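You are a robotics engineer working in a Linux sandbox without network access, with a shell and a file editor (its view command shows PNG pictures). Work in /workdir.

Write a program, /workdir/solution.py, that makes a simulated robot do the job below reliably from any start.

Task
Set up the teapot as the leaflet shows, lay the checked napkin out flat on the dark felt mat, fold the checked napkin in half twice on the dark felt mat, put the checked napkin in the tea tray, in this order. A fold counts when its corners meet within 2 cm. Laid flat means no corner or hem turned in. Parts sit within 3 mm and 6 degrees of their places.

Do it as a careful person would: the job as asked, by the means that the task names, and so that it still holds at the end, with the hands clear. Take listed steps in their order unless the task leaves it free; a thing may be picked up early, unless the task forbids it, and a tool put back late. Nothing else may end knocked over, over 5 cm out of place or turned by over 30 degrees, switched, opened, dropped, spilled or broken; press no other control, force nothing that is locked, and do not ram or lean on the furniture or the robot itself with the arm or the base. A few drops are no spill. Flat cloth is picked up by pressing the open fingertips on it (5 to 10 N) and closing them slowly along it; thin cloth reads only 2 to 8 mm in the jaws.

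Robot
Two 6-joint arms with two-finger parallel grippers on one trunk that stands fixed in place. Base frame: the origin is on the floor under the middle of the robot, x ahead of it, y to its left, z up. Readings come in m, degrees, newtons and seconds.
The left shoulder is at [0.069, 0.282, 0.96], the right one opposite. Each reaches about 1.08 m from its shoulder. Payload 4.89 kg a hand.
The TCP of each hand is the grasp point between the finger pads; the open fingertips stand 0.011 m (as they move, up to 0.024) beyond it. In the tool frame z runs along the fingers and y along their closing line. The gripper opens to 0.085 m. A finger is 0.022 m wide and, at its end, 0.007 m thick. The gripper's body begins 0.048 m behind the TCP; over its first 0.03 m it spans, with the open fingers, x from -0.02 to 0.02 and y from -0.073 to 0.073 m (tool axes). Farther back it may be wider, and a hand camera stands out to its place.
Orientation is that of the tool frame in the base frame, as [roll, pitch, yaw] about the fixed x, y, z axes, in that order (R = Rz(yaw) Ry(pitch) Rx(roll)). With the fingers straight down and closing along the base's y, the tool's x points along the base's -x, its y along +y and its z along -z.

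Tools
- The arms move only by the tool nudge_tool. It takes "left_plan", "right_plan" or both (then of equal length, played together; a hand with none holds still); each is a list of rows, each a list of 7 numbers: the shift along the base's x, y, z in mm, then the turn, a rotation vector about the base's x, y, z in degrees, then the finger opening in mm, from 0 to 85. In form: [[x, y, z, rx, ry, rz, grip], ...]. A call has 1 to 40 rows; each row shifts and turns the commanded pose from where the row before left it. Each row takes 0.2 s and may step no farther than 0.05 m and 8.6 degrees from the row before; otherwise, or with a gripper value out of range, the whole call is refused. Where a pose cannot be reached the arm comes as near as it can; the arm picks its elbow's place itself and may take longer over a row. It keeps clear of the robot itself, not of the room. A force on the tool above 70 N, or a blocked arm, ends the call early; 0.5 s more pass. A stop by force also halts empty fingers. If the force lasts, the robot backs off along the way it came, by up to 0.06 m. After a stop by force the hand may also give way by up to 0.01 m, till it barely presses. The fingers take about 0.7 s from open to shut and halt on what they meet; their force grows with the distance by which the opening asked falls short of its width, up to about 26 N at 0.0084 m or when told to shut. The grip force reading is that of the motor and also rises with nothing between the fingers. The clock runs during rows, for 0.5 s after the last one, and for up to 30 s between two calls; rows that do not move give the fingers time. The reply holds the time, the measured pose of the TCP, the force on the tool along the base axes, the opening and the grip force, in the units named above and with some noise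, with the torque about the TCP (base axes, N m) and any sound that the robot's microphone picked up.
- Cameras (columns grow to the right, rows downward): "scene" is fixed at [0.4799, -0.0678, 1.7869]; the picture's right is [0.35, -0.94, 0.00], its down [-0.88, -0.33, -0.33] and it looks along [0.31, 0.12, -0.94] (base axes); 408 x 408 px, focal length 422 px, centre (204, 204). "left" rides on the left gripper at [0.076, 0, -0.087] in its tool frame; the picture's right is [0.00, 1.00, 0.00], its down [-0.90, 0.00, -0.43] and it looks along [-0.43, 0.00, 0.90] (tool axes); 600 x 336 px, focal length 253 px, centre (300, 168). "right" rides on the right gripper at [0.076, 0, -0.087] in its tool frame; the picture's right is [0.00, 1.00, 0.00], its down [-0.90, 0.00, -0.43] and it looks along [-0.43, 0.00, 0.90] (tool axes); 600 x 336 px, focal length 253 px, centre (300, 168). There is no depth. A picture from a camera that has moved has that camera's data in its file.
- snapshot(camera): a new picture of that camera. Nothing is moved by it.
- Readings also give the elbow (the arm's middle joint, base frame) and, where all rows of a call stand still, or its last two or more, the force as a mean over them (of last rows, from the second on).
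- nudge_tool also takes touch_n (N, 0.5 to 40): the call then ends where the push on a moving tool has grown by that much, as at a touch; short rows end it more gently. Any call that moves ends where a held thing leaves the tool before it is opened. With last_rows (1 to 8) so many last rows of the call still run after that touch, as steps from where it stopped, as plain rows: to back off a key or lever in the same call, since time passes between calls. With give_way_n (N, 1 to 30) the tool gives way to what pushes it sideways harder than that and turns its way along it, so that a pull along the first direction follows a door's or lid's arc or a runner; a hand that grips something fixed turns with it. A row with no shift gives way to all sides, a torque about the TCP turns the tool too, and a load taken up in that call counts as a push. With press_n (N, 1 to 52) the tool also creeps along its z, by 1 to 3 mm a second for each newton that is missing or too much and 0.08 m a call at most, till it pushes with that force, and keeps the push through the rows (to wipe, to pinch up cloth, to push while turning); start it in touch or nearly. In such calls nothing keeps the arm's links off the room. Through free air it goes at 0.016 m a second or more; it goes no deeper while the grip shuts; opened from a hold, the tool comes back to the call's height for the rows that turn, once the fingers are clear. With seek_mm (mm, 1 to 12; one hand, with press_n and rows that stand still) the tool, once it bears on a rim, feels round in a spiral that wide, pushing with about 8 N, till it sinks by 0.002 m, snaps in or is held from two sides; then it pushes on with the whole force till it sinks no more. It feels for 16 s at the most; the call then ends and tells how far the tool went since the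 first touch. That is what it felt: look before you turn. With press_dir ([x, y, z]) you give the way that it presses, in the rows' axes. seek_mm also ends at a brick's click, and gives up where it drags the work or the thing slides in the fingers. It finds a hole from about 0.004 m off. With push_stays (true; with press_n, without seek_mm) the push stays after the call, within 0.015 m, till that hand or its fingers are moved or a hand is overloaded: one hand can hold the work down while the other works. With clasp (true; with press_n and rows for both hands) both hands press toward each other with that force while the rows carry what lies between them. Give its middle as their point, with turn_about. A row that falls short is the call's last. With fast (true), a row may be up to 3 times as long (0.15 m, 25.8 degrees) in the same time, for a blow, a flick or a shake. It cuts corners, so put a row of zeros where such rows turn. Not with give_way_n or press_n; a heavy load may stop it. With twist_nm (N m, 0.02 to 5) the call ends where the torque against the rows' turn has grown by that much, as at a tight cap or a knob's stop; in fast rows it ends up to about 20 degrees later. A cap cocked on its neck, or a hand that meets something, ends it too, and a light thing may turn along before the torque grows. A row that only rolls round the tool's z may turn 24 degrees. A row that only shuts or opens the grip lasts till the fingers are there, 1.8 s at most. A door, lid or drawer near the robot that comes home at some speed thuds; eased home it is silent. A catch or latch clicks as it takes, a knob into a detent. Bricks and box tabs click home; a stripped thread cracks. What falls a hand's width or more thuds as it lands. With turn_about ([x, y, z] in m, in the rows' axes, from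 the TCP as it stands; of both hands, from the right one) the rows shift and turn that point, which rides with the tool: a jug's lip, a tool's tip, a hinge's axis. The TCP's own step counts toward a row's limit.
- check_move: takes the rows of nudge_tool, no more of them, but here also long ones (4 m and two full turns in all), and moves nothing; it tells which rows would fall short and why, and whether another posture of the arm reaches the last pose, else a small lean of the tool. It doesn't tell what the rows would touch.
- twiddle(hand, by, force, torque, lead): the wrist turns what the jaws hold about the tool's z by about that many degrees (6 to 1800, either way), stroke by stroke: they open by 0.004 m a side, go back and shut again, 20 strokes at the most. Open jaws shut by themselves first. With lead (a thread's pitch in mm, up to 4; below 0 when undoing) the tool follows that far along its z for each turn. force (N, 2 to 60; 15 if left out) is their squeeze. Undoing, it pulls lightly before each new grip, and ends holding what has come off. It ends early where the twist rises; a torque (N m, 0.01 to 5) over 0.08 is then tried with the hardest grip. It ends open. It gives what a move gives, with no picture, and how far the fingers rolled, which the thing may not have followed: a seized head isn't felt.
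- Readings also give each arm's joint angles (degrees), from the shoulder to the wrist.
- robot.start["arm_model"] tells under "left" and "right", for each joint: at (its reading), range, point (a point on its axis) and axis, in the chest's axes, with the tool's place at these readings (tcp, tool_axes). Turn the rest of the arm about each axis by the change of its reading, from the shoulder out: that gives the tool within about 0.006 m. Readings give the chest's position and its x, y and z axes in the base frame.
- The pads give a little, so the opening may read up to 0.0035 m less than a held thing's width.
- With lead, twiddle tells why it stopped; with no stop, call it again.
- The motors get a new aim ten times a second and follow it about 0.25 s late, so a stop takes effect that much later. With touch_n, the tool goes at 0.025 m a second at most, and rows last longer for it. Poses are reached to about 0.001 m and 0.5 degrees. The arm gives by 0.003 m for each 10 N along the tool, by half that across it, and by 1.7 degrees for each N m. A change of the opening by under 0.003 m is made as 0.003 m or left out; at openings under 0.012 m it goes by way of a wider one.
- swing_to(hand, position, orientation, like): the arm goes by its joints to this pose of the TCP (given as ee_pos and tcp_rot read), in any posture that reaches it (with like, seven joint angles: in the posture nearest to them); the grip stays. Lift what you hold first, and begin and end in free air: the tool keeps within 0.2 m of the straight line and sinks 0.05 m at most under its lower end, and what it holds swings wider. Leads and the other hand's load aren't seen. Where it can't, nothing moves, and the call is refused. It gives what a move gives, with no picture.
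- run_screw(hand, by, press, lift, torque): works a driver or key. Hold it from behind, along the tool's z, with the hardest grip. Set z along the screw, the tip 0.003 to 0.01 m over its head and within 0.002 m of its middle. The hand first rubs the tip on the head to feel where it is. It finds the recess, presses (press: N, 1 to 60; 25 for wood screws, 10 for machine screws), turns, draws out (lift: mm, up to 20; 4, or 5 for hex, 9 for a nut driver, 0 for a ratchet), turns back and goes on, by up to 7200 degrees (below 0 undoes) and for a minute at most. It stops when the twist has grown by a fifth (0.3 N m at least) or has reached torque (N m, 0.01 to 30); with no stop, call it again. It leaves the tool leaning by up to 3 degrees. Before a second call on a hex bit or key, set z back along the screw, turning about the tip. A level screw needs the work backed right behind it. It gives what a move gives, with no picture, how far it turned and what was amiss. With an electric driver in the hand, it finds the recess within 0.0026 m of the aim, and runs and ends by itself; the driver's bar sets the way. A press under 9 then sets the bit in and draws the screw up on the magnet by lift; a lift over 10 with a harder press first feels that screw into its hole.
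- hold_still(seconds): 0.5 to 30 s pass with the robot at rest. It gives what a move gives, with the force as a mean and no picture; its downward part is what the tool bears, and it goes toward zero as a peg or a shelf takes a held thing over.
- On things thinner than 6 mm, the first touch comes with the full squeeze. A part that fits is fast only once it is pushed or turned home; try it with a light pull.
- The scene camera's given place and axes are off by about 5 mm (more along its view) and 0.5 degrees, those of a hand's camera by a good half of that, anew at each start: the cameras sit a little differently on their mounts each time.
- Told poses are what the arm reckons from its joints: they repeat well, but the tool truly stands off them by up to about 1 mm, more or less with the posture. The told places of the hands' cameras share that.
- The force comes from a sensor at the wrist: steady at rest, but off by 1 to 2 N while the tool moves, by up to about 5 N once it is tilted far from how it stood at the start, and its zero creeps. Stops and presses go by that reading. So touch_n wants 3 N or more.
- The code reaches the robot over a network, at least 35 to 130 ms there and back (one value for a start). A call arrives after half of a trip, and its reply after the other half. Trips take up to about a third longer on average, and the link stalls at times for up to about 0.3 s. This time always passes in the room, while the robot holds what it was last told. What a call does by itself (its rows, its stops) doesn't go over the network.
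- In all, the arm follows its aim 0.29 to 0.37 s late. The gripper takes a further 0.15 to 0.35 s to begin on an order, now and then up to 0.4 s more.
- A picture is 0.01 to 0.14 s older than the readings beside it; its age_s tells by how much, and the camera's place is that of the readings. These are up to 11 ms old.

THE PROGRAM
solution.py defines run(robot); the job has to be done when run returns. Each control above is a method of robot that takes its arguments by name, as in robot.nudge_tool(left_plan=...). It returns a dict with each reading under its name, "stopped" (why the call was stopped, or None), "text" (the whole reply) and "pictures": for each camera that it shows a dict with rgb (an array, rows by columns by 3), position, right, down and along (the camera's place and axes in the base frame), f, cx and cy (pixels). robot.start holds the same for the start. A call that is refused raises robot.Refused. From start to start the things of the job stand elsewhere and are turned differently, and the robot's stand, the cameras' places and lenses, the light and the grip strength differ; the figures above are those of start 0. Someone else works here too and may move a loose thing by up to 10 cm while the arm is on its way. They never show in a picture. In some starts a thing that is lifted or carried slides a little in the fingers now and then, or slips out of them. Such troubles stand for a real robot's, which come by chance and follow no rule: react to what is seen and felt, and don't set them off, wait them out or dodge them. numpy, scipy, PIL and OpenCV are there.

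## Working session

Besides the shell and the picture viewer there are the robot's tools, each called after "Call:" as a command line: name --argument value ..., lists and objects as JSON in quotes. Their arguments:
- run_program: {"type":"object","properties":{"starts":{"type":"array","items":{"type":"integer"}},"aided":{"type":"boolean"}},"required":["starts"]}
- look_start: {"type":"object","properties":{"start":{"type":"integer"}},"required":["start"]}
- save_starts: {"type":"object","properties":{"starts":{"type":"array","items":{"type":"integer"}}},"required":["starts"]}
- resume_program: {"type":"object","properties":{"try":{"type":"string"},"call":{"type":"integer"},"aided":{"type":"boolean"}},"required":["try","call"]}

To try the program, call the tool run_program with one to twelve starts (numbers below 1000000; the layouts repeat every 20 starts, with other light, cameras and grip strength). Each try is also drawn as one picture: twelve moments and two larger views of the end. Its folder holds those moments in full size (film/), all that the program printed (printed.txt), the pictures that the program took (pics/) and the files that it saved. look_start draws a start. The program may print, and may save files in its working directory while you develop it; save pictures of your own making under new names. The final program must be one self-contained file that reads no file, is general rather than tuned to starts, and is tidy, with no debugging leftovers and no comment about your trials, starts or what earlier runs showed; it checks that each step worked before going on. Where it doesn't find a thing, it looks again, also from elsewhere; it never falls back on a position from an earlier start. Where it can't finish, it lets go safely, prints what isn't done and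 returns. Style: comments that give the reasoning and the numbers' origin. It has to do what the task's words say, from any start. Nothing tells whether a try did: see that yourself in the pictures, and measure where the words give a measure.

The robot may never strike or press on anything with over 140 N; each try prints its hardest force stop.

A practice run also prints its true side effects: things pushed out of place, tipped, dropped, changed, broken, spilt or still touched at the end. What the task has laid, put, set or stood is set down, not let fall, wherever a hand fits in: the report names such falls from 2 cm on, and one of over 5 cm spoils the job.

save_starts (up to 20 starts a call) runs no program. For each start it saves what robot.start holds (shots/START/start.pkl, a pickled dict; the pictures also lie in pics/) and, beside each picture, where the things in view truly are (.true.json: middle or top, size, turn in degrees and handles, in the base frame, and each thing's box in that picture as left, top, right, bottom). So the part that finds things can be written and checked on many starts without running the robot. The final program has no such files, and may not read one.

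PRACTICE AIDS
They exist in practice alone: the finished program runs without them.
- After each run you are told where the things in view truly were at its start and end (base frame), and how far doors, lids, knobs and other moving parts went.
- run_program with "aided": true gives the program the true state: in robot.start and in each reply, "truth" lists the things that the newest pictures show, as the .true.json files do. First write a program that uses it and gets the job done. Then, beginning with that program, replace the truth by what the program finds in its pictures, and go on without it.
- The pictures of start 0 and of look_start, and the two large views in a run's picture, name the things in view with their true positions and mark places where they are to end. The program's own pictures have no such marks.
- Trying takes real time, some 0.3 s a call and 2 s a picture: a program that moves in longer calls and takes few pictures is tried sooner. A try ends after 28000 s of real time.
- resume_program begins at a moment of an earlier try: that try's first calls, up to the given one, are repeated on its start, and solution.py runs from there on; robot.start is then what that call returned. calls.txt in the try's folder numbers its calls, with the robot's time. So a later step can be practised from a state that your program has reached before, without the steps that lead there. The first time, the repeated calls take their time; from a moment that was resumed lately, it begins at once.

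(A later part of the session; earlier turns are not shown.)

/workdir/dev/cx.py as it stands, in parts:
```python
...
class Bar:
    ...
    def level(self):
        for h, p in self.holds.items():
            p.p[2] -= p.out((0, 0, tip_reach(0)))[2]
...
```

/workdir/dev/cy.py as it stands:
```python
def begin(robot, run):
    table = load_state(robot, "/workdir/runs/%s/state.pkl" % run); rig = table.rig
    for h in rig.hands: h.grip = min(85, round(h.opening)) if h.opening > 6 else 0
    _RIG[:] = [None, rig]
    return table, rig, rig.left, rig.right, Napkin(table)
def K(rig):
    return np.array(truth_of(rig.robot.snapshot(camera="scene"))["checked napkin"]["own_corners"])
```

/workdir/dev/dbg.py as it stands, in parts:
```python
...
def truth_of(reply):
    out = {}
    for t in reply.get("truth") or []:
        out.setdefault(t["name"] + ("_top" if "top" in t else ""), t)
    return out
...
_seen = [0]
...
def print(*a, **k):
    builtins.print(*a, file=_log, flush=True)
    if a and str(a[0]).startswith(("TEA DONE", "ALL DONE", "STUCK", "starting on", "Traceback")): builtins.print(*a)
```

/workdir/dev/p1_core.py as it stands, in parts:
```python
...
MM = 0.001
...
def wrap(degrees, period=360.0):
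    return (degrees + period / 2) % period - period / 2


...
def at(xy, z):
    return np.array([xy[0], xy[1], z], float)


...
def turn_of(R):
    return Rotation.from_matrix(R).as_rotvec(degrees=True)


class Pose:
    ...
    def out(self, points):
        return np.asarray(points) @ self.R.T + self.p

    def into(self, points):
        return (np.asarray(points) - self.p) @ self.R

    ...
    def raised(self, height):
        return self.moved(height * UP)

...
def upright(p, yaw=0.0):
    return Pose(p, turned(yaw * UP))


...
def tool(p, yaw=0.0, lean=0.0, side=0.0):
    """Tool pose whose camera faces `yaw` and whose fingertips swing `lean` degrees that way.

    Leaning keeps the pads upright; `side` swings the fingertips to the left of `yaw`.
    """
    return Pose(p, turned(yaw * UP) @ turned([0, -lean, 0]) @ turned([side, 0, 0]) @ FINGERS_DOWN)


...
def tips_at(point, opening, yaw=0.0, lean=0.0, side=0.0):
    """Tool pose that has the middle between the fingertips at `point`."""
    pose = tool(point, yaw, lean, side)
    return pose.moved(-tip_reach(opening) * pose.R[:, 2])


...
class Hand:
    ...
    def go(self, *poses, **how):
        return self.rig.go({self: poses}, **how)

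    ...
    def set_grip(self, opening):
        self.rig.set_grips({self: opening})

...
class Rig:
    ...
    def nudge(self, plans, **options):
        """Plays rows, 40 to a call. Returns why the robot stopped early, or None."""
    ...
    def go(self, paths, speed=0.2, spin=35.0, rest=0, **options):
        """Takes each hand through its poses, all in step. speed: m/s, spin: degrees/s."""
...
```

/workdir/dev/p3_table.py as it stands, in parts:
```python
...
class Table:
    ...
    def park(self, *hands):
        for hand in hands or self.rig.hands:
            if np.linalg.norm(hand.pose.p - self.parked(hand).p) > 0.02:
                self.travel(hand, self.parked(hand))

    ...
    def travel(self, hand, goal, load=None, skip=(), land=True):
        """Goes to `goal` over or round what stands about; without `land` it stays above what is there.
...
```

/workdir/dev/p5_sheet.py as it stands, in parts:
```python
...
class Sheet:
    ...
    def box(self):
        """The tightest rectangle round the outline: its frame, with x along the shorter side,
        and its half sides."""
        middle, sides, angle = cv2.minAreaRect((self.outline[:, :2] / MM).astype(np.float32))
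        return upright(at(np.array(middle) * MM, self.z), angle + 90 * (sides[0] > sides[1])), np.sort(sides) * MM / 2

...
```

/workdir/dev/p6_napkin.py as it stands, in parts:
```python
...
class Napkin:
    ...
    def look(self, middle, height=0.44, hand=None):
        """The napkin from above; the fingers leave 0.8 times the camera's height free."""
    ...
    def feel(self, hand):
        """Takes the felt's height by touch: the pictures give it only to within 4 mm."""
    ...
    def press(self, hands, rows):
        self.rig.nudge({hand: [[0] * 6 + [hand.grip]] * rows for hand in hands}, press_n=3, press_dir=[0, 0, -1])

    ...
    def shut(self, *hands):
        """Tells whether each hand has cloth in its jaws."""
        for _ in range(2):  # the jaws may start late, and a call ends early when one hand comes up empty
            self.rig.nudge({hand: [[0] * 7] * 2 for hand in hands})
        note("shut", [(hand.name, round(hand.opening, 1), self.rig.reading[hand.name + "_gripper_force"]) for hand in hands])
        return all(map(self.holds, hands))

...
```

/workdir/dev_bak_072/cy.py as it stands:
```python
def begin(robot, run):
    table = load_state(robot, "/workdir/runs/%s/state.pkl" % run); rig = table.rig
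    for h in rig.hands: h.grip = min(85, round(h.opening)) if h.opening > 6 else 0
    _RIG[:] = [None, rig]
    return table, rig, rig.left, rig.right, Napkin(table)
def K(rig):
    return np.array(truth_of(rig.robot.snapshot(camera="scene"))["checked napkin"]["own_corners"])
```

```bash
cd /workdir/dev; cat brief.py; for r in ../runs/072_* ../runs/075_*; do echo "== $r"; grep -nE "^NIP|nip t|^short|^shut \[\('right', [0-9.]*, [0-9.]*\)\]|starting on|ALL DONE|look t" $r/log.txt | awk '/NIP|nip t/{f=1} f{print} /starting on|ALL DONE/{f=0}' | sed -E 's/ open .* near/ near/; s/ open .*tips.* w / w /' | cut -c1-110 | head -40; done 2>/dev/null | head -300
```

```text
import sys,re,ast,numpy as np,glob
run=sys.argv[1]
for s in sys.argv[2:]:
    out=[];K=None;n=''
    for l in open(f'/workdir/runs/{run}_start{s}/log.txt'):
        l=l.strip()
        m=re.match(r'(\d+)(\w+) t ([\d.]+) .*?K (\[\[.*?\]\])',l)
        if m: n=m[1];K=np.array(ast.literal_eval(m[4]));t=float(m[3]); 
        if m and m[2] in('f2no',): out.append('f2no')
        if l.startswith('flat?'):
            w=l.split(); b=re.findall(r'\[.*?\]',l); out.append(f'[{n}]{w[1]}/{int(float(w[2])*1000)}{"" if w[3]=="True" else "OUT"}b{b[1].replace(" ","")}')
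        elif l.startswith('folded?'):
            h=re.findall(r'[\d.]+',l); D=np.linalg.norm(K[:,None]-K,axis=2)
            d=np.sort(D,1)[:,1].max() if D.max()>150 else D.max()
            out.append(f'F[{n}]{float(h[0])*1000:.0f}x{float(h[1])*1000:.0f}=>{d:.0f}(z{K[:,2].max()-744})')
        elif l.startswith('shut'): out.append('s'+'+'.join(x[0]+y for x,y in re.findall(r"'(\w+)', ([\d.]+)",l)))
        elif l.startswith('short'): out.append('sh'+','.join('%.0f'%float(x) for x in re.findall(r'-?[\d.]+',l)[:2])+'c'+l.split()[-1])
        elif l.startswith('NIP'): out.append(l.replace(' ','_'))
        elif l.startswith('tip '): out.append('tip'+l.split()[1])
        elif l.startswith('kite'): out.append('kite'+l.split()[1])
        elif l.startswith(('lost','REACH','STUCK','starting','ALL','TEA')): out.append('<'+l[:60].replace('starting on the napkin again','AGAIN')+'>')
    print(s,':',' '.join(out))
== ../runs/072_start25
== ../runs/072_start30
93:23nip t 653.1 w [16.5, 12.7]
94:shut [('right', 2.5, 28.9)]
96:25look t 675.8 near 7.0 all 9.0
98:ALL DONE 675.8
== ../runs/072_start31
134:43nip t 1091.4 w [16.4, 11.2]
135:shut [('right', 1.9, 8.4)]
== ../runs/072_start32
104:23nip t 680.7 w [15.6, 12.7]
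105:shut [('right', 3.1, 28.6)]
107:25look t 703.5 near 8.0 all 9.0
109:ALL DONE 703.5
== ../runs/072_start34
92:23nip t 650.2 w [16.0, 14.4]
93:shut [('right', 11.6, 22.6)]
95:starting on the napkin again: the napkin slipped
== ../runs/072_start36
98:23nip t 703.9 w [16.1, 12.9]
99:shut [('right', 3.7, 31.8)]
101:25look t 727.0 near 8.0 all 12.0
103:ALL DONE 727.0
== ../runs/072_start37
98:22nip t 733.4 w [16.3, 13.6]
99:shut [('right', 4.1, 8.0)]
101:24look t 756.4 near 15.0 all 22.0
103:ALL DONE 756.4
== ../runs/072_start38
131:41nip t 994.1 w [15.9, 12.8]
132:shut [('right', 0.0, 35.2)]
133:42look t 1006.1 near 14.0 all 19.0
135:43nip t 1016.5 w [15.9, 12.8]
136:shut [('right', 1.7, 43.9)]
138:45look t 1039.3 near 46.0 all 58.0
140:starting on the napkin again: the corners do not meet
== ../runs/072_start39
97:22nip t 682.9 w [15.9, 13.2]
98:shut [('right', 4.0, 9.6)]
100:24look t 706.5 near 6.0 all 12.0
102:ALL DONE 706.5
== ../runs/072_start42
109:28nip t 818.9 w [15.6, 12.9]
110:shut [('right', 3.9, 5.7)]
112:30look t 841.8 near 11.0 all 12.0
114:ALL DONE 841.8
== ../runs/072_start44
== ../runs/072_start49
97:24nip t 700.8 w [16.4, 13.6]
98:shut [('right', 3.6, 22.6)]
100:26look t 724.4 near 13.0 all 15.0
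102:ALL DONE 724.4
== ../runs/075_start40
107:NIP 34 10 26
108:22nip t 735.4 w [85.2, 12.4]
109:shut [('right', 3.6, 10.6)]
112:25look t 759.0 near 13.0 all 15.0
114:short [5.4754 2.7107] 0.338
115:ALL DONE 759.0
== ../runs/075_start43
226:NIP 32 11 15
227:86nip t 1731.2 w [15.8, 12.5]
228:shut [('right', 4.3, 5.9)]
231:89look t 1755.1 near 7.0 all 10.0
233:short [6.027  4.8284] 0.349
234:ALL DONE 1755.1
== ../runs/075_start45
== ../runs/075_start46
148:NIP 28 12 20
149:45nip t 1144.6 w [15.6, 12.7]
150:shut [('right', 1.5, 37.8)]
151:46look t 1158.2 near 7.0 all 13.0
153:short [8.0571 7.2946] 0.352
154:NIP 34 10 26
155:47nip t 1169.5 w [15.6, 12.0]
156:shut [('right', 2.1, 38.1)]
159:50look t 1195.6 near 9.0 all 22.0
161:short [16.3525  9.6724] 0.328
162:starting on the napkin again: the top layer falls short
208:NIP 34 10 26
209:75nip t 1631.0 w [16.3, 12.3]
210:shut [('right', 2.1, 38.0)]
213:78look t 1655.4 near 13.0 all 17.0
215:short [10.2724  6.917 ] 0.345
216:ALL DONE 1655.4
== ../runs/075_start47
== ../runs/075_start48
97:NIP 28 12 20
98:22nip t 663.9 w [15.6, 13.2]
99:shut [('right', 2.8, 41.0)]
102:25look t 688.4 near 11.0 all 12.0
104:short [4.5412 3.6111] 0.349
105:ALL DONE 688.4
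184:NIP 34 10 26
185:67nip t 1386.1 w [16.0, 12.8]
186:shut [('right', 2.4, 40.8)]
189:70look t 1409.3 near 14.0 all 23.0
191:short [2.1495 8.4426] 0.354
192:ALL DONE 1409.3
== ../runs/075_start50
190:NIP 34 10 26
191:71nip t 1529.2 w [16.4, 12.9]
192:shut [('right', 0.0, 35.1)]
193:72look t 1542.6 near 9.0 all 12.0
195:short [7.6942 3.0192] 0.351
196:NIP 34 10 26
197:73nip t 1554.3 w [16.4, 13.3]
198:shut [('right', 2.7, 41.9)]
201:76look t 1580.9 near 26.0 all 33.0
203:short [24.5747 11.3215] 0.263
204:starting on the napkin again: the top layer falls short
== ../runs/075_start51
104:NIP 34 10 26
105:22nip t 702.3 w [15.9, 14.3]
106:shut [('right', 2.4, 28.6)]
109:25look t 724.8 near 22.0 all 29.0
111:short [16.5943  6.9508] 0.306
112:starting on the napkin again: the top layer falls short
162:NIP 32 11 15
163:51nip t 1154.6 w [15.7, 11.6]
164:shut [('right', 3.5, 28.5)]
167:54look t 1177.6 near 13.0 all 18.0
169:short [9.5828 2.1145] 0.318
170:ALL DONE 1177.6
== ../runs/075_start53
97:NIP 32 11 15
98:22nip t 694.2 w [16.1, 12.5]
99:shut [('right', 3.1, 7.1)]
102:25look t 717.9 near 6.0 all 8.0
104:short [4.4307 5.0823] 0.351
105:ALL DONE 717.9
== ../runs/075_start54
107:NIP 28 12 20
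108:24nip t 685.3 w [16.0, 14.0]
109:shut [('right', 2.7, 38.8)]
112:27look t 708.7 near 20.0 all 23.0
114:short [13.2363  6.9915] 0.296
115:starting on the napkin again: the top layer falls short
166:NIP 34 10 26
167:55nip t 1188.0 w [15.6, 13.3]
168:shut [('right', 2.7, 38.1)]
171:58look t 1211.9 near 44.0 all 49.0
173:starting on the napkin again: the corners do not meet
== ../runs/075_start55
111:NIP 32 11 15
112:24nip t 796.0 w [15.5, 12.7]
113:shut [('right', 1.5, 45.0)]
114:25look t 808.8 near 22.0 all 36.0
116:short [23.3439 -1.7497] 0.253
117:starting on the napkin again: the top layer falls short
158:NIP 28 12 20
159:48nip t 1171.5 w [16.4, 12.7]
160:shut [('right', 3.1, 44.7)]
163:51look t 1194.8 near 12.0 all 18.0
165:short [3.8549 9.6184] 0.353
166:ALL DONE 1194.8
== ../runs/075_start64
216:NIP 34 10 26
217:86nip t 1644.2 w [15.7, 12.3]
218:shut [('right', 0.0, 20.2)]
219:87look t 1657.6 near 12.0 all 17.0
221:short [5.4808 4.2379] 0.331
222:NIP 34 10 26
223:88nip t 1668.4 w [15.7, 12.9]
224:shut [('right', 0.0, 19.9)]
225:89look t 1681.3 near 13.0 all 19.0
227:short [2.6158 8.0263] 0.33
228:NIP 37 8 20
229:90nip t 1693.6 w [15.7, 14.0]
230:shut [('right', 1.7, 25.0)]
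231:91look t 1707.1 near 19.0 all 23.0
233:short [15.4037  6.8518] 0.334
234:starting on the napkin again: the top layer falls short
```

```bash
cd /workdir/runs; for s in 075_start55 075_start51 075_start54 072_start38; do echo == $s; grep -nE "folded\?|nip t|look t" $s/log.txt | cut -c1-200 | sed -n '1,200p' | grep -B3 "nip t" | head -5; done; head -5 075_start55/calls.txt; awk '$0 ~ /78[0-9]\.|79[0-9]\./' 075_start55/calls.txt | head -40
```

```text
== 075_start55
100:folded? [0.1403 0.278 ] 0.489 47.601 [0.812  0.0393 0.745 ]
108:23look t 779.6 open 0.27 top 0.775 K [[903, 32, 746], [903, 13, 744], [896, 19, 747], [894, 31, 744]] near 10.0 all 20.0
109:folded? [0.1409 0.1497] 0.254 179.423 [ 0.8312 -0.0425  0.7457]
112:24nip t 796.0 open 0.26 K [[903, 32, 746], [903, 13, 745], [889, 23, 746], [894, 31, 744]] tips [[420, 449, 987], [773, -22, 748]] w [15.5, 12.7]
--
== 075_start51
93:folded? [0.1406 0.2825] 0.49 50.538 [ 0.8154 -0.0094  0.7458]
101:21look t 691.4 open 0.27 top 0.77 K [[905, -2, 744], [905, -20, 745], [900, -11, 753], [897, -4, 744]] near 13.0 all 18.0
102:folded? [0.1458 0.1503] 0.259 178.244 [ 0.833  -0.0734  0.7458]
105:22nip t 702.3 open 0.26 K [[905, -2, 744], [905, -20, 745], [895, -8, 753], [897, -4, 744]] tips [[419, 450, 986], [782, -52, 752]] w [15.9, 14.3]
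--
== 075_start54
96:folded? [0.1416 0.2814] 0.493 54.55 [ 0.8054 -0.0529  0.7459]
104:23look t 674.2 open 0.26 top 0.764 K [[901, -38, 745], [903, -49, 745], [897, -44, 752], [896, -39, 744]] near 10.0 all 12.0
105:folded? [0.1444 0.1468] 0.255 179.644 [ 0.8277 -0.1089  0.7459]
108:24nip t 685.3 open 0.26 K [[901, -38, 745], [903, -49, 745], [897, -44, 752], [896, -39, 744]] tips [[420, 450, 986], [770, -89, 746]] w [16.0, 14.0]
--
== 072_start38
121:folded? [0.1402 0.2828] 0.496 51.195 [ 0.808  -0.0084  0.7463]
129:40look t 984.3 open 0.27 top 0.772 K [[900, -2, 746], [901, -20, 745], [895, -16, 756], [894, -5, 744]] near 13.0 all 18.0
130:folded? [0.1446 0.1543] 0.258 179.288 [ 0.8281 -0.0778  0.7463]
131:41nip t 994.1 open 0.26 K [[901, -2, 746], [902, -20, 745], [895, -16, 757], [894, -5, 744]] tips [[419, 450, 986], [769, -57, 746]] w [15.9, 12.8]
133:42look t 1006.1 open 0.27 top 0.771 K [[902, -2, 747], [904, -21, 745], [897, -16, 756], [895, -5, 744]] near 14.0 all 19.0
1 2.3 s nudge_tool
2 2.4 s snapshot
3 6.3 s nudge_tool
4 6.3 s snapshot
5 8.3 s nudge_tool
390 781.7 s nudge_tool
391 785.3 s nudge_tool
392 786.8 s nudge_tool
393 788.7 s nudge_tool
394 796.0 s nudge_tool
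395 796.1 s snapshot
396 797.9 s nudge_tool
397 798.8 s nudge_tool
883 1783.4 s nudge_tool
884 1786.3 s nudge_tool
885 1787.8 s nudge_tool
886 1791.2 s nudge_tool
887 1791.3 s snapshot
888 1794.9 s nudge_tool
889 1796.0 s nudge_tool
890 1796.1 s snapshot
891 1799.7 s nudge_tool
```

```bash
cd /workdir/runs; ls -d 05* 06* | tr '\n' ' '; ls 075_start55 | tr '\n' ' ' | cut -c1-1500; cat /workdir/dev/show.sh /workdir/dev/mont.py /workdir/dev/mk.sh
```

```text
050_start1 051_start1 052_start1 053_start1 054_start1 055_start1 056_start1 057_start1 058_start1 059_start1 060_start1 061_start1 062_start1 063_start1 064_start1 065_start0 065_start10 065_start11 065_start13 065_start14 065_start15 065_start2 065_start3 065_start4 065_start5 065_start7 065_start8 066_start8 067_start0 068_start0 069_start0 069_start10 069_start11 069_start14 069_start16 069_start17 069_start18 069_start19 069_start3 069_start5 069_start7 069_start8 01look.pkl 01look.png 02close.pkl 02close.png 03look.pkl 03look.png 04close.pkl 04close.png 05hang.png 06hang.png 07look.pkl 07look.png 08close.pkl 08close.png 09hang.png 10hang.png 11look.pkl 11look.png 12look.pkl 12look.png 13look.pkl 13look.png 14look.pkl 14look.png 15look.pkl 15look.png 16drape.png 17look.pkl 17look.png 18close.pkl 18close.png 19close.pkl 19close.png 20f2.png 21f2.png 22drape.png 23look.pkl 23look.png 24nip.png 25look.pkl 25look.png 26look.pkl 26look.png 27close.pkl 27close.png 28look.pkl 28look.png 29close.pkl 29close.png 30close.pkl 30close.png 31hang.png 32hang.png 33look.pkl 33look.png 34close.pkl 34close.png 35hang.png 36hang.png 37look.pkl 37look.png 38look.pkl 38look.png 39look.pkl 39look.png 40drape.png 41look.pkl 41look.png 42close.pkl 42close.png 43close.pkl 43close.png 44f2.png 45f2.png 46drape.png 47look.pkl 47look.png 48nip.png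 49shut.png 50stow.png 51look.pkl 51look.png 52look.pkl 52look.png 53look.pkl 53look.png 54close.pkl 54close.png 55close.pkl 55close.png 56look.pkl 56look.png 57close.pkl 57close.png 58look.pkl 58look.png 59close.pkl 59close.png 60close.pkl 60close.png 61look.pkl 61look.png 62close.pkl 62close.png 63close.pkl 63close.png 64close.pkl 64close.png 65hang.png 66hang.png 67look.pkl 67look.png 68close.pkl 68close.png 69hang.png 70hang.png 71look.pkl 71look.png 72look.pkl 72look.png 73close.pkl 73close.png 74look.pkl 74look.png 75close.pkl 75close.png 76close.pkl 76close.png 77hang.png 78hang.png 79look.pkl 79look.png 80close.
#!/bin/bash
# show.sh run from to scale cols : montage of numbered pictures
cd /workdir/runs/$1
python /workdir/dev/mont.py /workdir/v/${6:-a}.png ${4:-0.7} ${5:-7} $(ls [0-9]*.png | awk -v a=$2 -v b=$3 '{n=$0+0; if (n>=a && n<=b) print n, $0}' | sort -n | cut -d' ' -f2)
#!/usr/bin/env python3
"""mont.py out.png scale cols [-r] files..."""
import sys, cv2, numpy as np, os
out, sc, cols = sys.argv[1], float(sys.argv[2]), int(sys.argv[3])
fs = sys.argv[4:]; rot = '-r' in fs; fs=[f for f in fs if f!='-r']
ims=[]
for f in fs:
    im=cv2.imread(f)
    if rot and im.shape[1]==600: im=cv2.rotate(im,cv2.ROTATE_180)
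    im=cv2.resize(im,None,fx=sc,fy=sc,interpolation=cv2.INTER_CUBIC if sc>1 else cv2.INTER_AREA)
    cv2.putText(im,os.path.basename(f)[:-4],(5,16),0,0.5,(0,255,255),1)
    ims.append(im)
H=max(i.shape[0] for i in ims); W=max(i.shape[1] for i in ims)
rows=(len(ims)+cols-1)//cols
M=np.zeros((rows*H,cols*W,3),np.uint8)
for k,i in enumerate(ims): M[k//cols*H:k//cols*H+i.shape[0],k%cols*W:k%cols*W+i.shape[1]]=i
cv2.imwrite(out,M)
#!/bin/bash
# mk.sh extra.py ... : solution.py = parts + extras
cd /workdir/dev
cat p[0-9]_*.py "$@" > ../solution.py
python -m py_compile ../solution.py && wc -l ../solution.py
```

```bash
cd /workdir/dev; sed -n '380,392p' ../runs/075_start55/calls.txt; cat > nipx.py <<'EOF'
def side_view(n, y):
    L = n.left
    L.set_grip(85)
    n.table.travel(L, tool((n.edge_x + 0.02, y, n.mat.p[2] + 0.055), -90, 42))
def both(rig, label):
    _seen[0] += 1
    a = rig.robot.snapshot(camera="left"); b = rig.robot.snapshot(camera="right")
    ia = a["pictures"]["left"]["rgb"][::-1, ::-1, ::-1]; ib = b["pictures"]["right"]["rgb"][::-1, ::-1, ::-1]
    ia = cv2.resize(np.ascontiguousarray(ia[40:200, 200:400]), None, fx=2.5, fy=2.5, interpolation=cv2.INTER_CUBIC)
    ib = cv2.resize(np.ascontiguousarray(ib[36:, 150:450]), (400, 400))
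    cv2.imwrite("%02d%s.png" % (_seen[0], label), np.hstack([ia, ib]))
    t = truth_of(b).get("checked napkin") or truth_of(a).get("checked napkin")
    K = np.array(t["own_corners"])
    print(_seen[0], label, "w %.1f" % rig.right.opening, "top", t["top_z"], (K * 1000).round().astype(int).tolist(), "D", (np.linalg.norm(K[:, None] - K, axis=2).max() * 1000).round(), rig.right.force)
class Edge:
    def __init__(self, n, sheet, y=0.02):
        self.n, self.hand = n, n.right
        frame = upright(sheet.box()[0].p, wrap(sheet.box()[0].yaw, 90))
        xs, ys, _ = frame.into(sheet.outline).T
        edge = xs[np.abs(ys - y) < 0.012].min()
        self.frame = upright(at(frame.out((edge, y, 0)), n.table.level[self.hand]), frame.yaw)
        n.edge_x = self.frame.p[0]
    def pose(self, x, z, span, tilt):
        t = np.radians(tilt)
        z = z + 7 * max(np.sin(t), 0)
        return tips_at(self.frame.out(np.array([x + span / 2 * np.cos(t), 0, z + span / 2 * np.sin(t)]) * MM), span, self.frame.yaw - 90, 0, tilt)
    def start(self, x, span, tilt):
        h = self.hand; pose = self.pose(x, 0, span, tilt)
        h.set_grip(span); self.n.table.travel(h, pose.raised(0.05)); h.go(pose.raised(4 * MM), speed=0.08, rest=1)
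        self.n.press([h], 6)
        print("touch", (h.pose.p - pose.p) / MM)
        self.frame = self.frame.raised(h.pose.p[2] - pose.p[2])
        self.now = np.array([x, 0, span, tilt], float)
    def trace(self, *stops, step=3):
        rows = []; last = self.hand.pose
        for stop in stops:
            stop = np.array(stop, float); d = np.abs(stop - self.now)
            count = int(np.ceil(max(np.hypot(d[0], d[1]) / step, d[2] / 4.5, d[3] / 5, 1)))
            for s in np.arange(1, count + 1) / count:
                q = self.now + s * (stop - self.now); pose = self.pose(*q)
                rows.append([*(pose.p - last.p) / MM, *turn_of(pose.R @ last.R.T), q[2]]); last = pose
            self.now = stop
        self.hand.grip = self.now[2]
        self.n.rig.nudge({self.hand: rows + [[0] * 6 + [self.now[2]]]})
EOF
cat > e11.py <<'EOF'
RUN = "075_start55"
def run(robot):
    import traceback
    table, rig, L, R, n = begin(robot, RUN)
    try:
        n.feel(R)
        sheet = n.look(n.mat.p - (0, 0.04, 0), 0.29)
        e = Edge(n, sheet)
        table.park(L)
        side_view(n, e.frame.p[1] + 0.11)
        e.start(-6, 50, 11); both(rig, "start")
        e.trace((5, 0.5, 50, 11)); both(rig, "load")
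        e.trace((12, 7, 50, 11)); both(rig, "lift1")
        e.trace((20, 12, 50, 11)); both(rig, "lift2")
        e.trace((23, 1, 50, 11)); both(rig, "down")
        e.trace((24, 1, 26, 11)); both(rig, "half")
        e.trace((25, 2, 13, 11)); both(rig, "13")
        e.trace((27, 3, 0, 11), step=30); n.shut(R); both(rig, "shut")
        e.trace((0, 3, 0, 40)); both(rig, "drawn")
    except Exception:
        print(traceback.format_exc())
EOF
./mk.sh dbg.py cy.py nipx.py e11.py
```

```text
380 762.5 s nudge_tool
381 762.6 s snapshot
382 765.9 s nudge_tool
383 767.7 s nudge_tool
384 769.4 s nudge_tool
385 770.5 s nudge_tool
386 774.5 s nudge_tool
387 778.4 s nudge_tool
388 779.6 s nudge_tool
389 779.6 s snapshot
390 781.7 s nudge_tool
391 785.3 s nudge_tool
392 786.8 s nudge_tool
2243 ../solution.py
```

Call:
resume_program --try "075_start55" --call 389 --aided true

```text
start 55: the program ran to its end; ended at 832 s after 43 calls; force stops 0; side effects: wj napkin is still touched; picture: runs/076_start55/film.png
truly, at the start (base frame, m): tealight glass middle [0.823, 0.168, 0.749], turned 99.0 degrees; tealight middle [0.924, -0.092, 0.751], turned -139.0 degrees; warmer cross middle [0.67, 0.049, 0.75], turned -171.0 degrees; teapot middle [0.916, 0.046, 0.781], turned 89.0 degrees; tea infuser middle [0.794, 0.083, 0.773], turned 12.0 degrees; teapot lid middle [0.716, -0.102, 0.759], turned -150.0 degrees; checked napkin middle [0.833, 0.335, 0.758], its own corners [[0.843, 0.445, 0.741], [0.804, 0.326, 0.743], [0.809, 0.24, 0.741], [0.897, 0.381, 0.741]], 30% lying open; dark felt mat top [0.828, 0.02, 0.743], turned 180.0 degrees; tea tray top [0.843, -0.31, 0.746], turned 180.0 degrees; tea tray middle [0.843, -0.31, 0.752], turned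 -90.0 degrees; tea warmer middle [0.971, -0.31, 0.768], turned -90.0 degrees
truly, at the end (base frame, m): tealight glass middle [0.97, -0.31, 0.758], turned 53.0 degrees; warmer cross middle [0.97, -0.311, 0.789], turned 180.0 degrees; teapot middle [0.97, -0.31, 0.834], turned -89.0 degrees; tea infuser middle [0.97, -0.311, 0.852], turned -10.0 degrees; teapot lid middle [0.97, -0.311, 0.891], turned -166.0 degrees; checked napkin middle [0.8, -0.04, 0.749], its own corners [[0.883, 0.024, 0.747], [0.86, 0.002, 0.746], [0.841, 0.014, 0.746], [0.88, 0.023, 0.744]], 27% lying open; dark felt mat top [0.828, 0.02, 0.743], turned 180.0 degrees; tea tray top [0.843, -0.31, 0.746], turned 180.0 degrees; tea tray middle [0.843, -0.31, 0.752], turned -90.0 degrees; tea set leaflet middle [1.155, 0.098, 0.873], turned -89.0 degrees; tea warmer middle [0.971, -0.31, 0.768], turned -90.0 degrees
```

```bash
cd /workdir/dev; cat ../runs/076_start55/log.txt | cut -c1-200; ./show.sh 076_start55 2 10 0.6 3
```

```text
feel right 742.318 743.546 [-0.1  0.2  0.9] 0.0
01look t 797.0 open 0.27 top 0.775 K [[903, 32, 746], [903, 13, 744], [896, 19, 747], [894, 31, 744]] near 10.0 all 20.0
touch [ 0.2636  0.4422 -1.1191]
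2 start w 49.9 top 0.775 [[903, 32, 746], [903, 13, 744], [896, 19, 748], [894, 31, 744]] D 20.0 [-0.1  0.   3.7]
3 load w 49.9 top 0.775 [[903, 32, 746], [903, 13, 744], [896, 19, 747], [894, 31, 744]] D 20.0 [-2.8  0.5  2.9]
4 lift1 w 49.9 top 0.776 [[903, 32, 746], [903, 13, 744], [896, 19, 747], [894, 31, 744]] D 20.0 [-0.6 -0.4  0.5]
5 lift2 w 49.9 top 0.779 [[903, 32, 746], [903, 13, 744], [896, 19, 747], [894, 31, 744]] D 20.0 [-0.9 -0.1  0.2]
6 down w 49.9 top 0.778 [[903, 32, 746], [903, 13, 744], [896, 19, 746], [894, 31, 744]] D 20.0 [-0.7  0.3  0.1]
7 half w 25.1 top 0.776 [[903, 32, 746], [904, 13, 744], [895, 16, 748], [895, 31, 744]] D 20.0 [ 0.4 -0.3 -0.3]
8 13 w 11.5 top 0.778 [[903, 32, 746], [895, 13, 746], [881, 19, 747], [895, 31, 744]] D 26.0 [ 0.  -0.4  0.5]
shut [('right', 4.7, 11.6)]
9 shut w 4.7 top 0.781 [[903, 32, 746], [889, 11, 746], [870, 21, 747], [895, 31, 744]] D 35.0 [-0.2  0.2  4.1]
10 drawn w 2.8 top 0.776 [[883, 24, 747], [860, 2, 746], [841, 14, 746], [880, 23, 744]] D 43.0 [ 0.6 -0.4  1.9]
```

View /workdir/v/a.png

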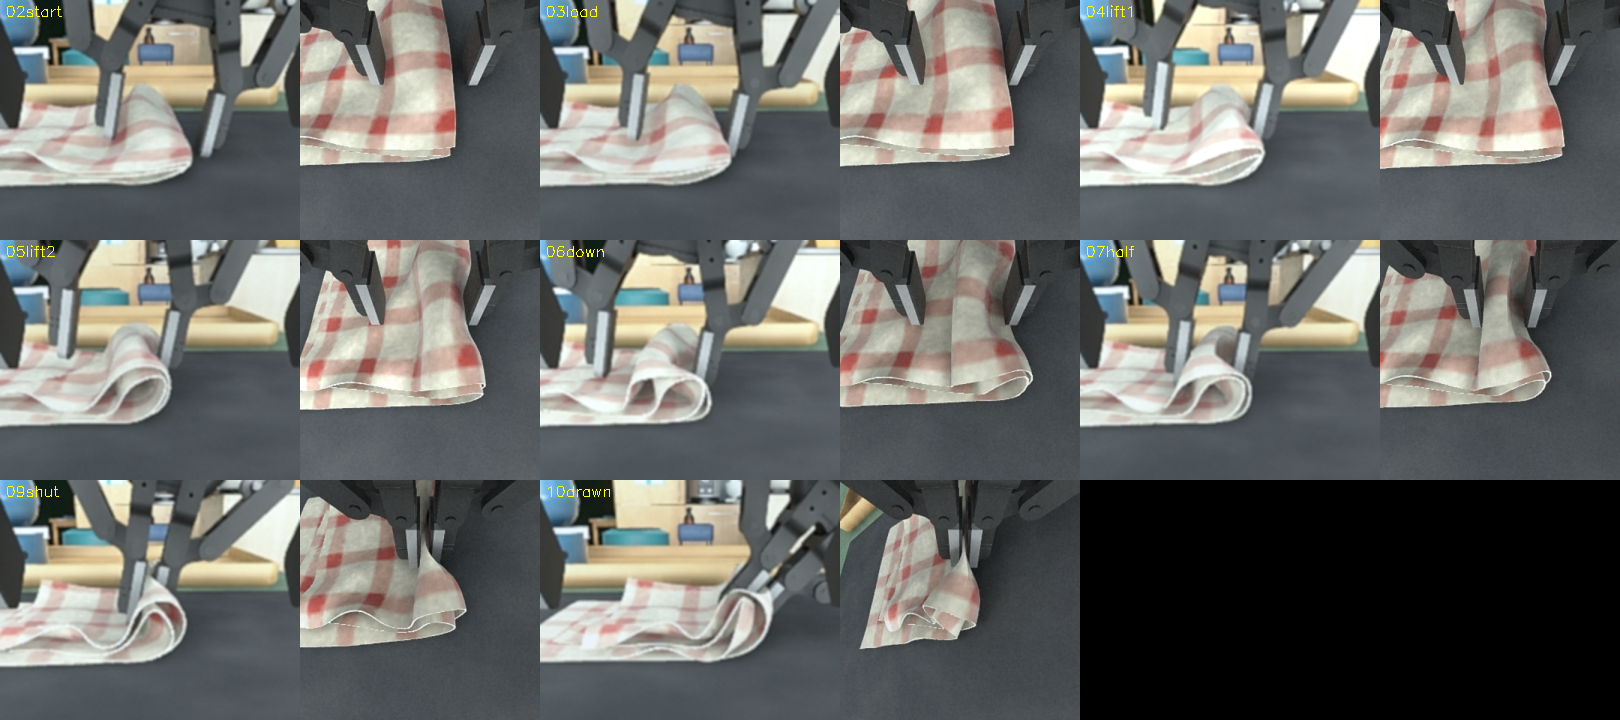

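```bash
cd /workdir/dev; python - <<'EOF'
s=open('nipx.py').read()
s=s.replace("def trace(self, *stops, step=3):","def trace(self, *stops, step=3, **opt):").replace("self.n.rig.nudge({self.hand: rows + [[0] * 6 + [self.now[2]]]})","self.n.rig.nudge({self.hand: rows + [[0] * 6 + [self.now[2]]]}, **opt)")
s=s.replace("rows = []; last = self.hand.pose","rows = []; last = self.pose(*self.now)")
s+='''
PRESS = lambda f: dict(press_n=f, press_dir=[0, 0, -1])
def prepare(robot, run, y=0.02):
    table, rig, L, R, n = begin(robot, run)
    n.feel(R)
    sheet = n.look(n.mat.p - (0, 0.04, 0), 0.29)
    e = Edge(n, sheet, y)
    table.park(L)
    side_view(n, e.frame.p[1] - y + 0.13)
    return table, rig, L, R, n, e
'''
open('nipx.py','w').write(s)
EOF
cat > e11.py <<'EOF'
RUN = "075_start55"
def run(robot):
    import traceback
    try:
        table, rig, L, R, n, e = prepare(robot, RUN)
        for tilt, force in (11, 4), (4, 4), (18, 4):
            e.start(-6, 50, tilt); both(rig, "start%d" % tilt)
            e.trace((8, 0, 50, tilt), **PRESS(force)); both(rig, "8")
            e.trace((16, 0, 50, tilt), **PRESS(force)); both(rig, "16")
            e.trace((26, 0, 50, tilt), **PRESS(force)); both(rig, "26")
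            e.trace((26, 4, 50, tilt), (-8, 4, 50, tilt)); R.go(R.pose.raised(0.04))
    except Exception:
        print(traceback.format_exc())
EOF
./mk.sh dbg.py cy.py nipx.py e11.py
```

```text
2245 ../solution.py
```

Call:
resume_program --try "075_start55" --call 389 --aided true

```text
start 55: the program ran to its end; ended at 856 s after 62 calls; force stops 0; side effects: none; picture: runs/077_start55/film.png
truly, at the start (base frame, m): tealight glass middle [0.823, 0.168, 0.749], turned 99.0 degrees; tealight middle [0.924, -0.092, 0.751], turned -139.0 degrees; warmer cross middle [0.67, 0.049, 0.75], turned -171.0 degrees; teapot middle [0.916, 0.046, 0.781], turned 89.0 degrees; tea infuser middle [0.794, 0.083, 0.773], turned 12.0 degrees; teapot lid middle [0.716, -0.102, 0.759], turned -150.0 degrees; checked napkin middle [0.833, 0.335, 0.758], its own corners [[0.843, 0.445, 0.741], [0.804, 0.326, 0.743], [0.809, 0.24, 0.741], [0.897, 0.381, 0.741]], 30% lying open; dark felt mat top [0.828, 0.02, 0.743], turned 180.0 degrees; tea tray top [0.843, -0.31, 0.746], turned 180.0 degrees; tea tray middle [0.843, -0.31, 0.752], turned -90.0 degrees; tea warmer middle [0.971, -0.31, 0.768], turned -90.0 degrees
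truly, at the end (base frame, m): tealight glass middle [0.97, -0.31, 0.758], turned 53.0 degrees; warmer cross middle [0.97, -0.311, 0.789], turned 180.0 degrees; teapot middle [0.97, -0.31, 0.834], turned -89.0 degrees; tea infuser middle [0.97, -0.311, 0.852], turned -10.0 degrees; teapot lid middle [0.97, -0.311, 0.891], turned -166.0 degrees; checked napkin middle [0.836, -0.037, 0.747], its own corners [[0.904, 0.032, 0.746], [0.904, 0.013, 0.744], [0.908, 0.011, 0.745], [0.895, 0.031, 0.744]], 27% lying open; dark felt mat top [0.828, 0.02, 0.743], turned 180.0 degrees; tea tray top [0.843, -0.31, 0.746], turned 180.0 degrees; tea tray middle [0.843, -0.31, 0.752], turned -90.0 degrees; tea warmer middle [0.971, -0.31, 0.768], turned -90.0 degrees; tea set leaflet middle [1.155, 0.098, 0.873], turned -89.0 degrees
```

```bash
cd /workdir/dev; cat ../runs/077_start55/log.txt | cut -c1-200; ./show.sh 077_start55 2 13 0.5 4
```

```text
feel right 742.318 743.546 [-0.8  0.2  0.8] 0.0
01look t 796.9 open 0.27 top 0.775 K [[903, 32, 746], [903, 13, 744], [896, 19, 747], [894, 31, 744]] near 10.0 all 20.0
touch [-0.0479 -0.3976 -0.8188]
2 start11 w 49.9 top 0.775 [[903, 32, 746], [903, 13, 744], [896, 19, 748], [894, 31, 744]] D 20.0 [-0.4  0.3  0.3]
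3 8 w 50.5 top 0.775 [[903, 32, 746], [903, 13, 744], [896, 19, 747], [894, 31, 744]] D 20.0 [-3.2 -0.5  3.2]
4 16 w 50.5 top 0.776 [[903, 32, 746], [903, 13, 744], [896, 19, 747], [894, 31, 744]] D 20.0 [-3.9 -0.2  4.7]
5 26 w 50.5 top 0.777 [[903, 32, 746], [904, 13, 744], [897, 19, 746], [895, 31, 744]] D 20.0 [-4.2  0.4  3.5]
touch [-0.6881 -0.2671  0.539 ]
6 start4 w 49.9 top 0.774 [[903, 32, 746], [904, 13, 744], [897, 19, 748], [895, 31, 744]] D 20.0 [-0.1  0.1  0.8]
7 8 w 49.9 top 0.775 [[903, 32, 746], [904, 13, 744], [908, 14, 747], [895, 31, 744]] D 22.0 [-2.8 -0.8  2.8]
8 16 w 50.5 top 0.778 [[903, 32, 746], [904, 13, 744], [915, 11, 745], [895, 31, 744]] D 28.0 [-5.   0.4  5.6]
9 26 w 50.5 top 0.774 [[903, 32, 746], [904, 13, 744], [917, 10, 746], [895, 31, 744]] D 30.0 [-4.8 -1.   5.5]
touch [ 0.7984  0.0688 -0.8797]
10 start18 w 49.9 top 0.768 [[903, 32, 746], [904, 13, 744], [908, 11, 744], [895, 31, 744]] D 24.0 [-1.  -0.3  4.1]
11 8 w 50.5 top 0.768 [[903, 32, 746], [904, 13, 744], [908, 11, 744], [895, 31, 744]] D 24.0 [-4.   1.   4.6]
12 16 w 49.9 top 0.77 [[903, 32, 746], [904, 13, 744], [908, 11, 744], [895, 31, 744]] D 24.0 [-3.3 -0.2  2.7]
13 26 w 50.5 top 0.774 [[904, 32, 746], [904, 13, 744], [908, 12, 744], [895, 31, 744]] D 23.0 [-4.2 -0.2  4.5]
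```

View /workdir/v/a.png

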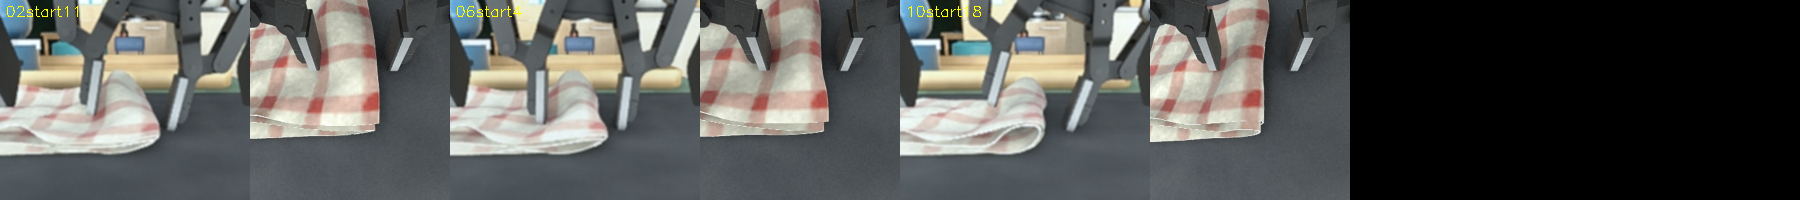

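```bash
cd /workdir/runs/077_start55; python /workdir/dev/mont.py /workdir/v/a.png 0.5 4 $(ls [0-9]*.png | grep -v look | sort)
```

```text
(no output)
```

View /workdir/v/a.png

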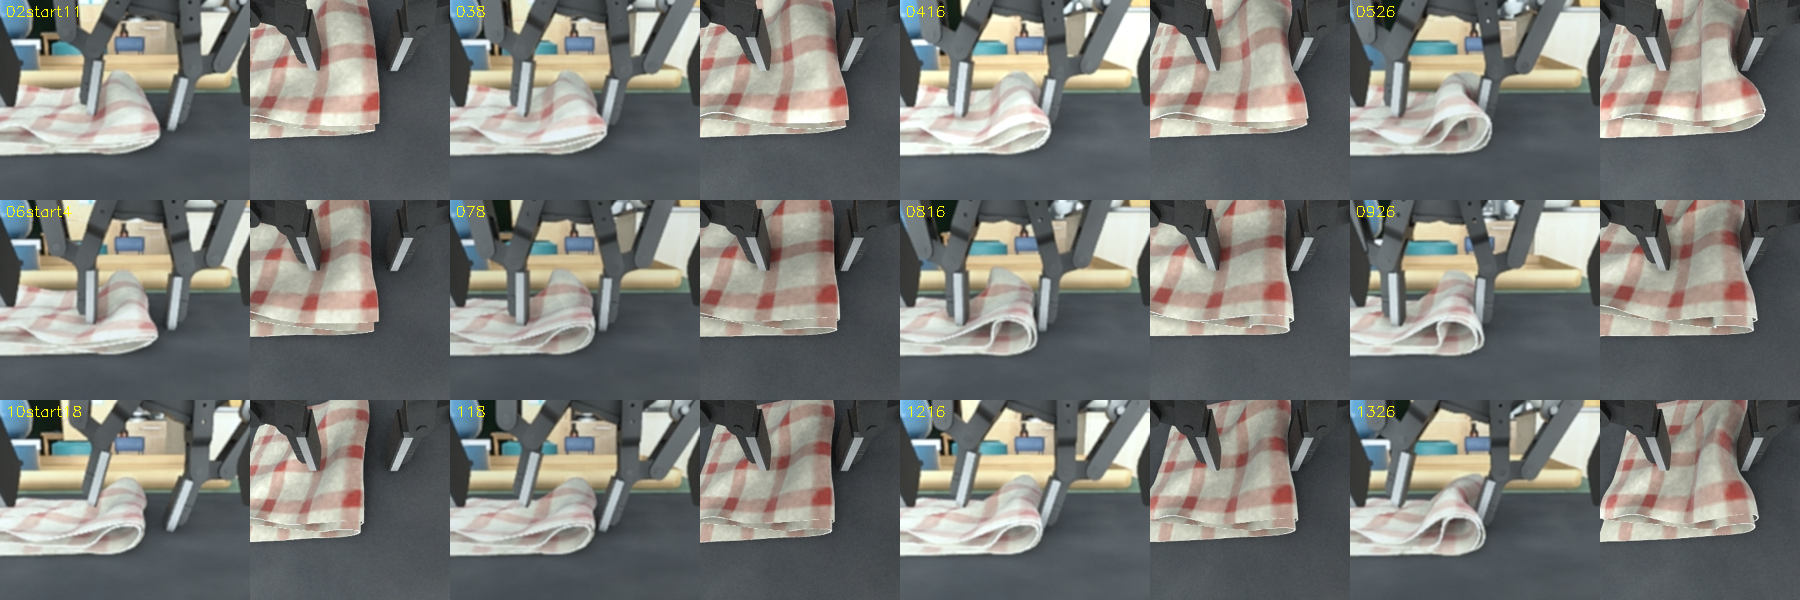

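```bash
cd /workdir/dev; sed -i 's/"%02d%s.png" % (_seen\[0\], label)/"%02d_%s.png" % (_seen[0], label)/' nipx.py; cat > e11.py <<'EOF'
RUN = "075_start55"
def run(robot):
    import traceback
    try:
        table, rig, L, R, n, e = prepare(robot, RUN, 0.04)
        tilt, force = 8, 4
        e.start(-6, 42, tilt); both(rig, "start")
        e.trace((8, 0, 28, tilt), **PRESS(force)); both(rig, "a")
        e.trace((16, 0, 20, tilt), **PRESS(force)); both(rig, "b")
        e.trace((23, 0, 13, tilt), **PRESS(force)); both(rig, "c")
        R.go(R.pose.raised(1.5 * MM))
        e.trace((33, 0, 0, tilt), step=30); n.shut(R); both(rig, "shut")
        e.trace((25, 4, 0, 25)); both(rig, "lift")
        e.trace((0, 4, 0, 40)); both(rig, "drawn")
        e.trace((-30, 4, 0, 40)); both(rig, "drawn")
    except Exception:
        print(traceback.format_exc())
EOF
./mk.sh dbg.py cy.py nipx.py e11.py; cat > res.sh <<'EOF'
#!/bin/bash
d=$(ls -d /workdir/runs/* | tail -1); echo $d; cut -c1-200 $d/log.txt; cd $d; python /workdir/dev/mont.py /workdir/v/a.png ${1:-0.5} ${2:-4} $(ls [0-9]*_*.png | sort)
EOF
chmod +x res.sh
```

```text
2249 ../solution.py
```

Call:
resume_program --try "075_start55" --call 389 --aided true

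```text
start 55: the program ran to its end; ended at 831 s after 41 calls; force stops 0; side effects: wj napkin is still touched; picture: runs/078_start55/film.png
truly, at the start (base frame, m): tealight glass middle [0.823, 0.168, 0.749], turned 99.0 degrees; tealight middle [0.924, -0.092, 0.751], turned -139.0 degrees; warmer cross middle [0.67, 0.049, 0.75], turned -171.0 degrees; teapot middle [0.916, 0.046, 0.781], turned 89.0 degrees; tea infuser middle [0.794, 0.083, 0.773], turned 12.0 degrees; teapot lid middle [0.716, -0.102, 0.759], turned -150.0 degrees; checked napkin middle [0.833, 0.335, 0.758], its own corners [[0.843, 0.445, 0.741], [0.804, 0.326, 0.743], [0.809, 0.24, 0.741], [0.897, 0.381, 0.741]], 30% lying open; dark felt mat top [0.828, 0.02, 0.743], turned 180.0 degrees; tea tray top [0.843, -0.31, 0.746], turned 180.0 degrees; tea tray middle [0.843, -0.31, 0.752], turned -90.0 degrees; tea warmer middle [0.971, -0.31, 0.768], turned -90.0 degrees
truly, at the end (base frame, m): tealight glass middle [0.97, -0.31, 0.758], turned 53.0 degrees; warmer cross middle [0.97, -0.311, 0.789], turned 180.0 degrees; teapot middle [0.97, -0.31, 0.834], turned -89.0 degrees; tea infuser middle [0.97, -0.311, 0.852], turned -10.0 degrees; teapot lid middle [0.97, -0.311, 0.891], turned -166.0 degrees; checked napkin middle [0.791, -0.029, 0.748], its own corners [[0.856, 0.046, 0.746], [0.857, 0.027, 0.745], [0.83, 0.04, 0.746], [0.848, 0.044, 0.744]], 27% lying open; dark felt mat top [0.828, 0.02, 0.743], turned 180.0 degrees; tea tray top [0.843, -0.31, 0.746], turned 180.0 degrees; tea tray middle [0.843, -0.31, 0.752], turned -90.0 degrees; tea set leaflet middle [1.155, 0.098, 0.873], turned -89.0 degrees; tea warmer middle [0.971, -0.31,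 0.768], turned -90.0 degrees
```

```bash
cd /workdir/dev; ./res.sh
```

```text
/workdir/runs/078_start55
feel right 742.318 743.246 [-0.7 -0.7  3.3] 0.0
01look t 796.9 open 0.27 top 0.775 K [[903, 32, 746], [903, 13, 744], [896, 19, 747], [894, 31, 744]] near 10.0 all 20.0
touch [-0.0395 -0.1351 -0.7149]
2 start w 41.8 top 0.775 [[903, 32, 746], [903, 13, 744], [896, 19, 747], [894, 31, 744]] D 20.0 [-0.7  0.1  0.9]
3 a w 27.9 top 0.774 [[903, 32, 746], [903, 13, 744], [896, 19, 747], [894, 31, 744]] D 20.0 [-3.9 -0.4  4.7]
4 b w 18.0 top 0.775 [[903, 32, 746], [904, 13, 744], [897, 19, 748], [895, 31, 744]] D 20.0 [-5.  -1.1  6.2]
5 c w 13.9 top 0.776 [[904, 31, 745], [905, 13, 744], [899, 19, 747], [895, 31, 744]] D 21.0 [-3.2  0.   4.3]
shut [('right', 11.2, 40.9)]
6 shut w 11.2 top 0.776 [[909, 29, 745], [909, 11, 744], [903, 18, 747], [898, 30, 744]] D 22.0 [-2.   0.5  1.9]
7 lift w 10.9 top 0.774 [[908, 29, 745], [909, 11, 744], [892, 22, 746], [898, 30, 744]] D 22.0 [-0.2  0.3 -1. ]
8 drawn w 10.9 top 0.774 [[888, 38, 746], [889, 19, 745], [862, 34, 746], [881, 37, 744]] D 31.0 [-0.2 -0.7  0.1]
9 drawn w 10.9 top 0.774 [[856, 46, 746], [857, 27, 745], [830, 40, 746], [848, 44, 744]] D 30.0 [-0.6  0.1 -0.6]
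```

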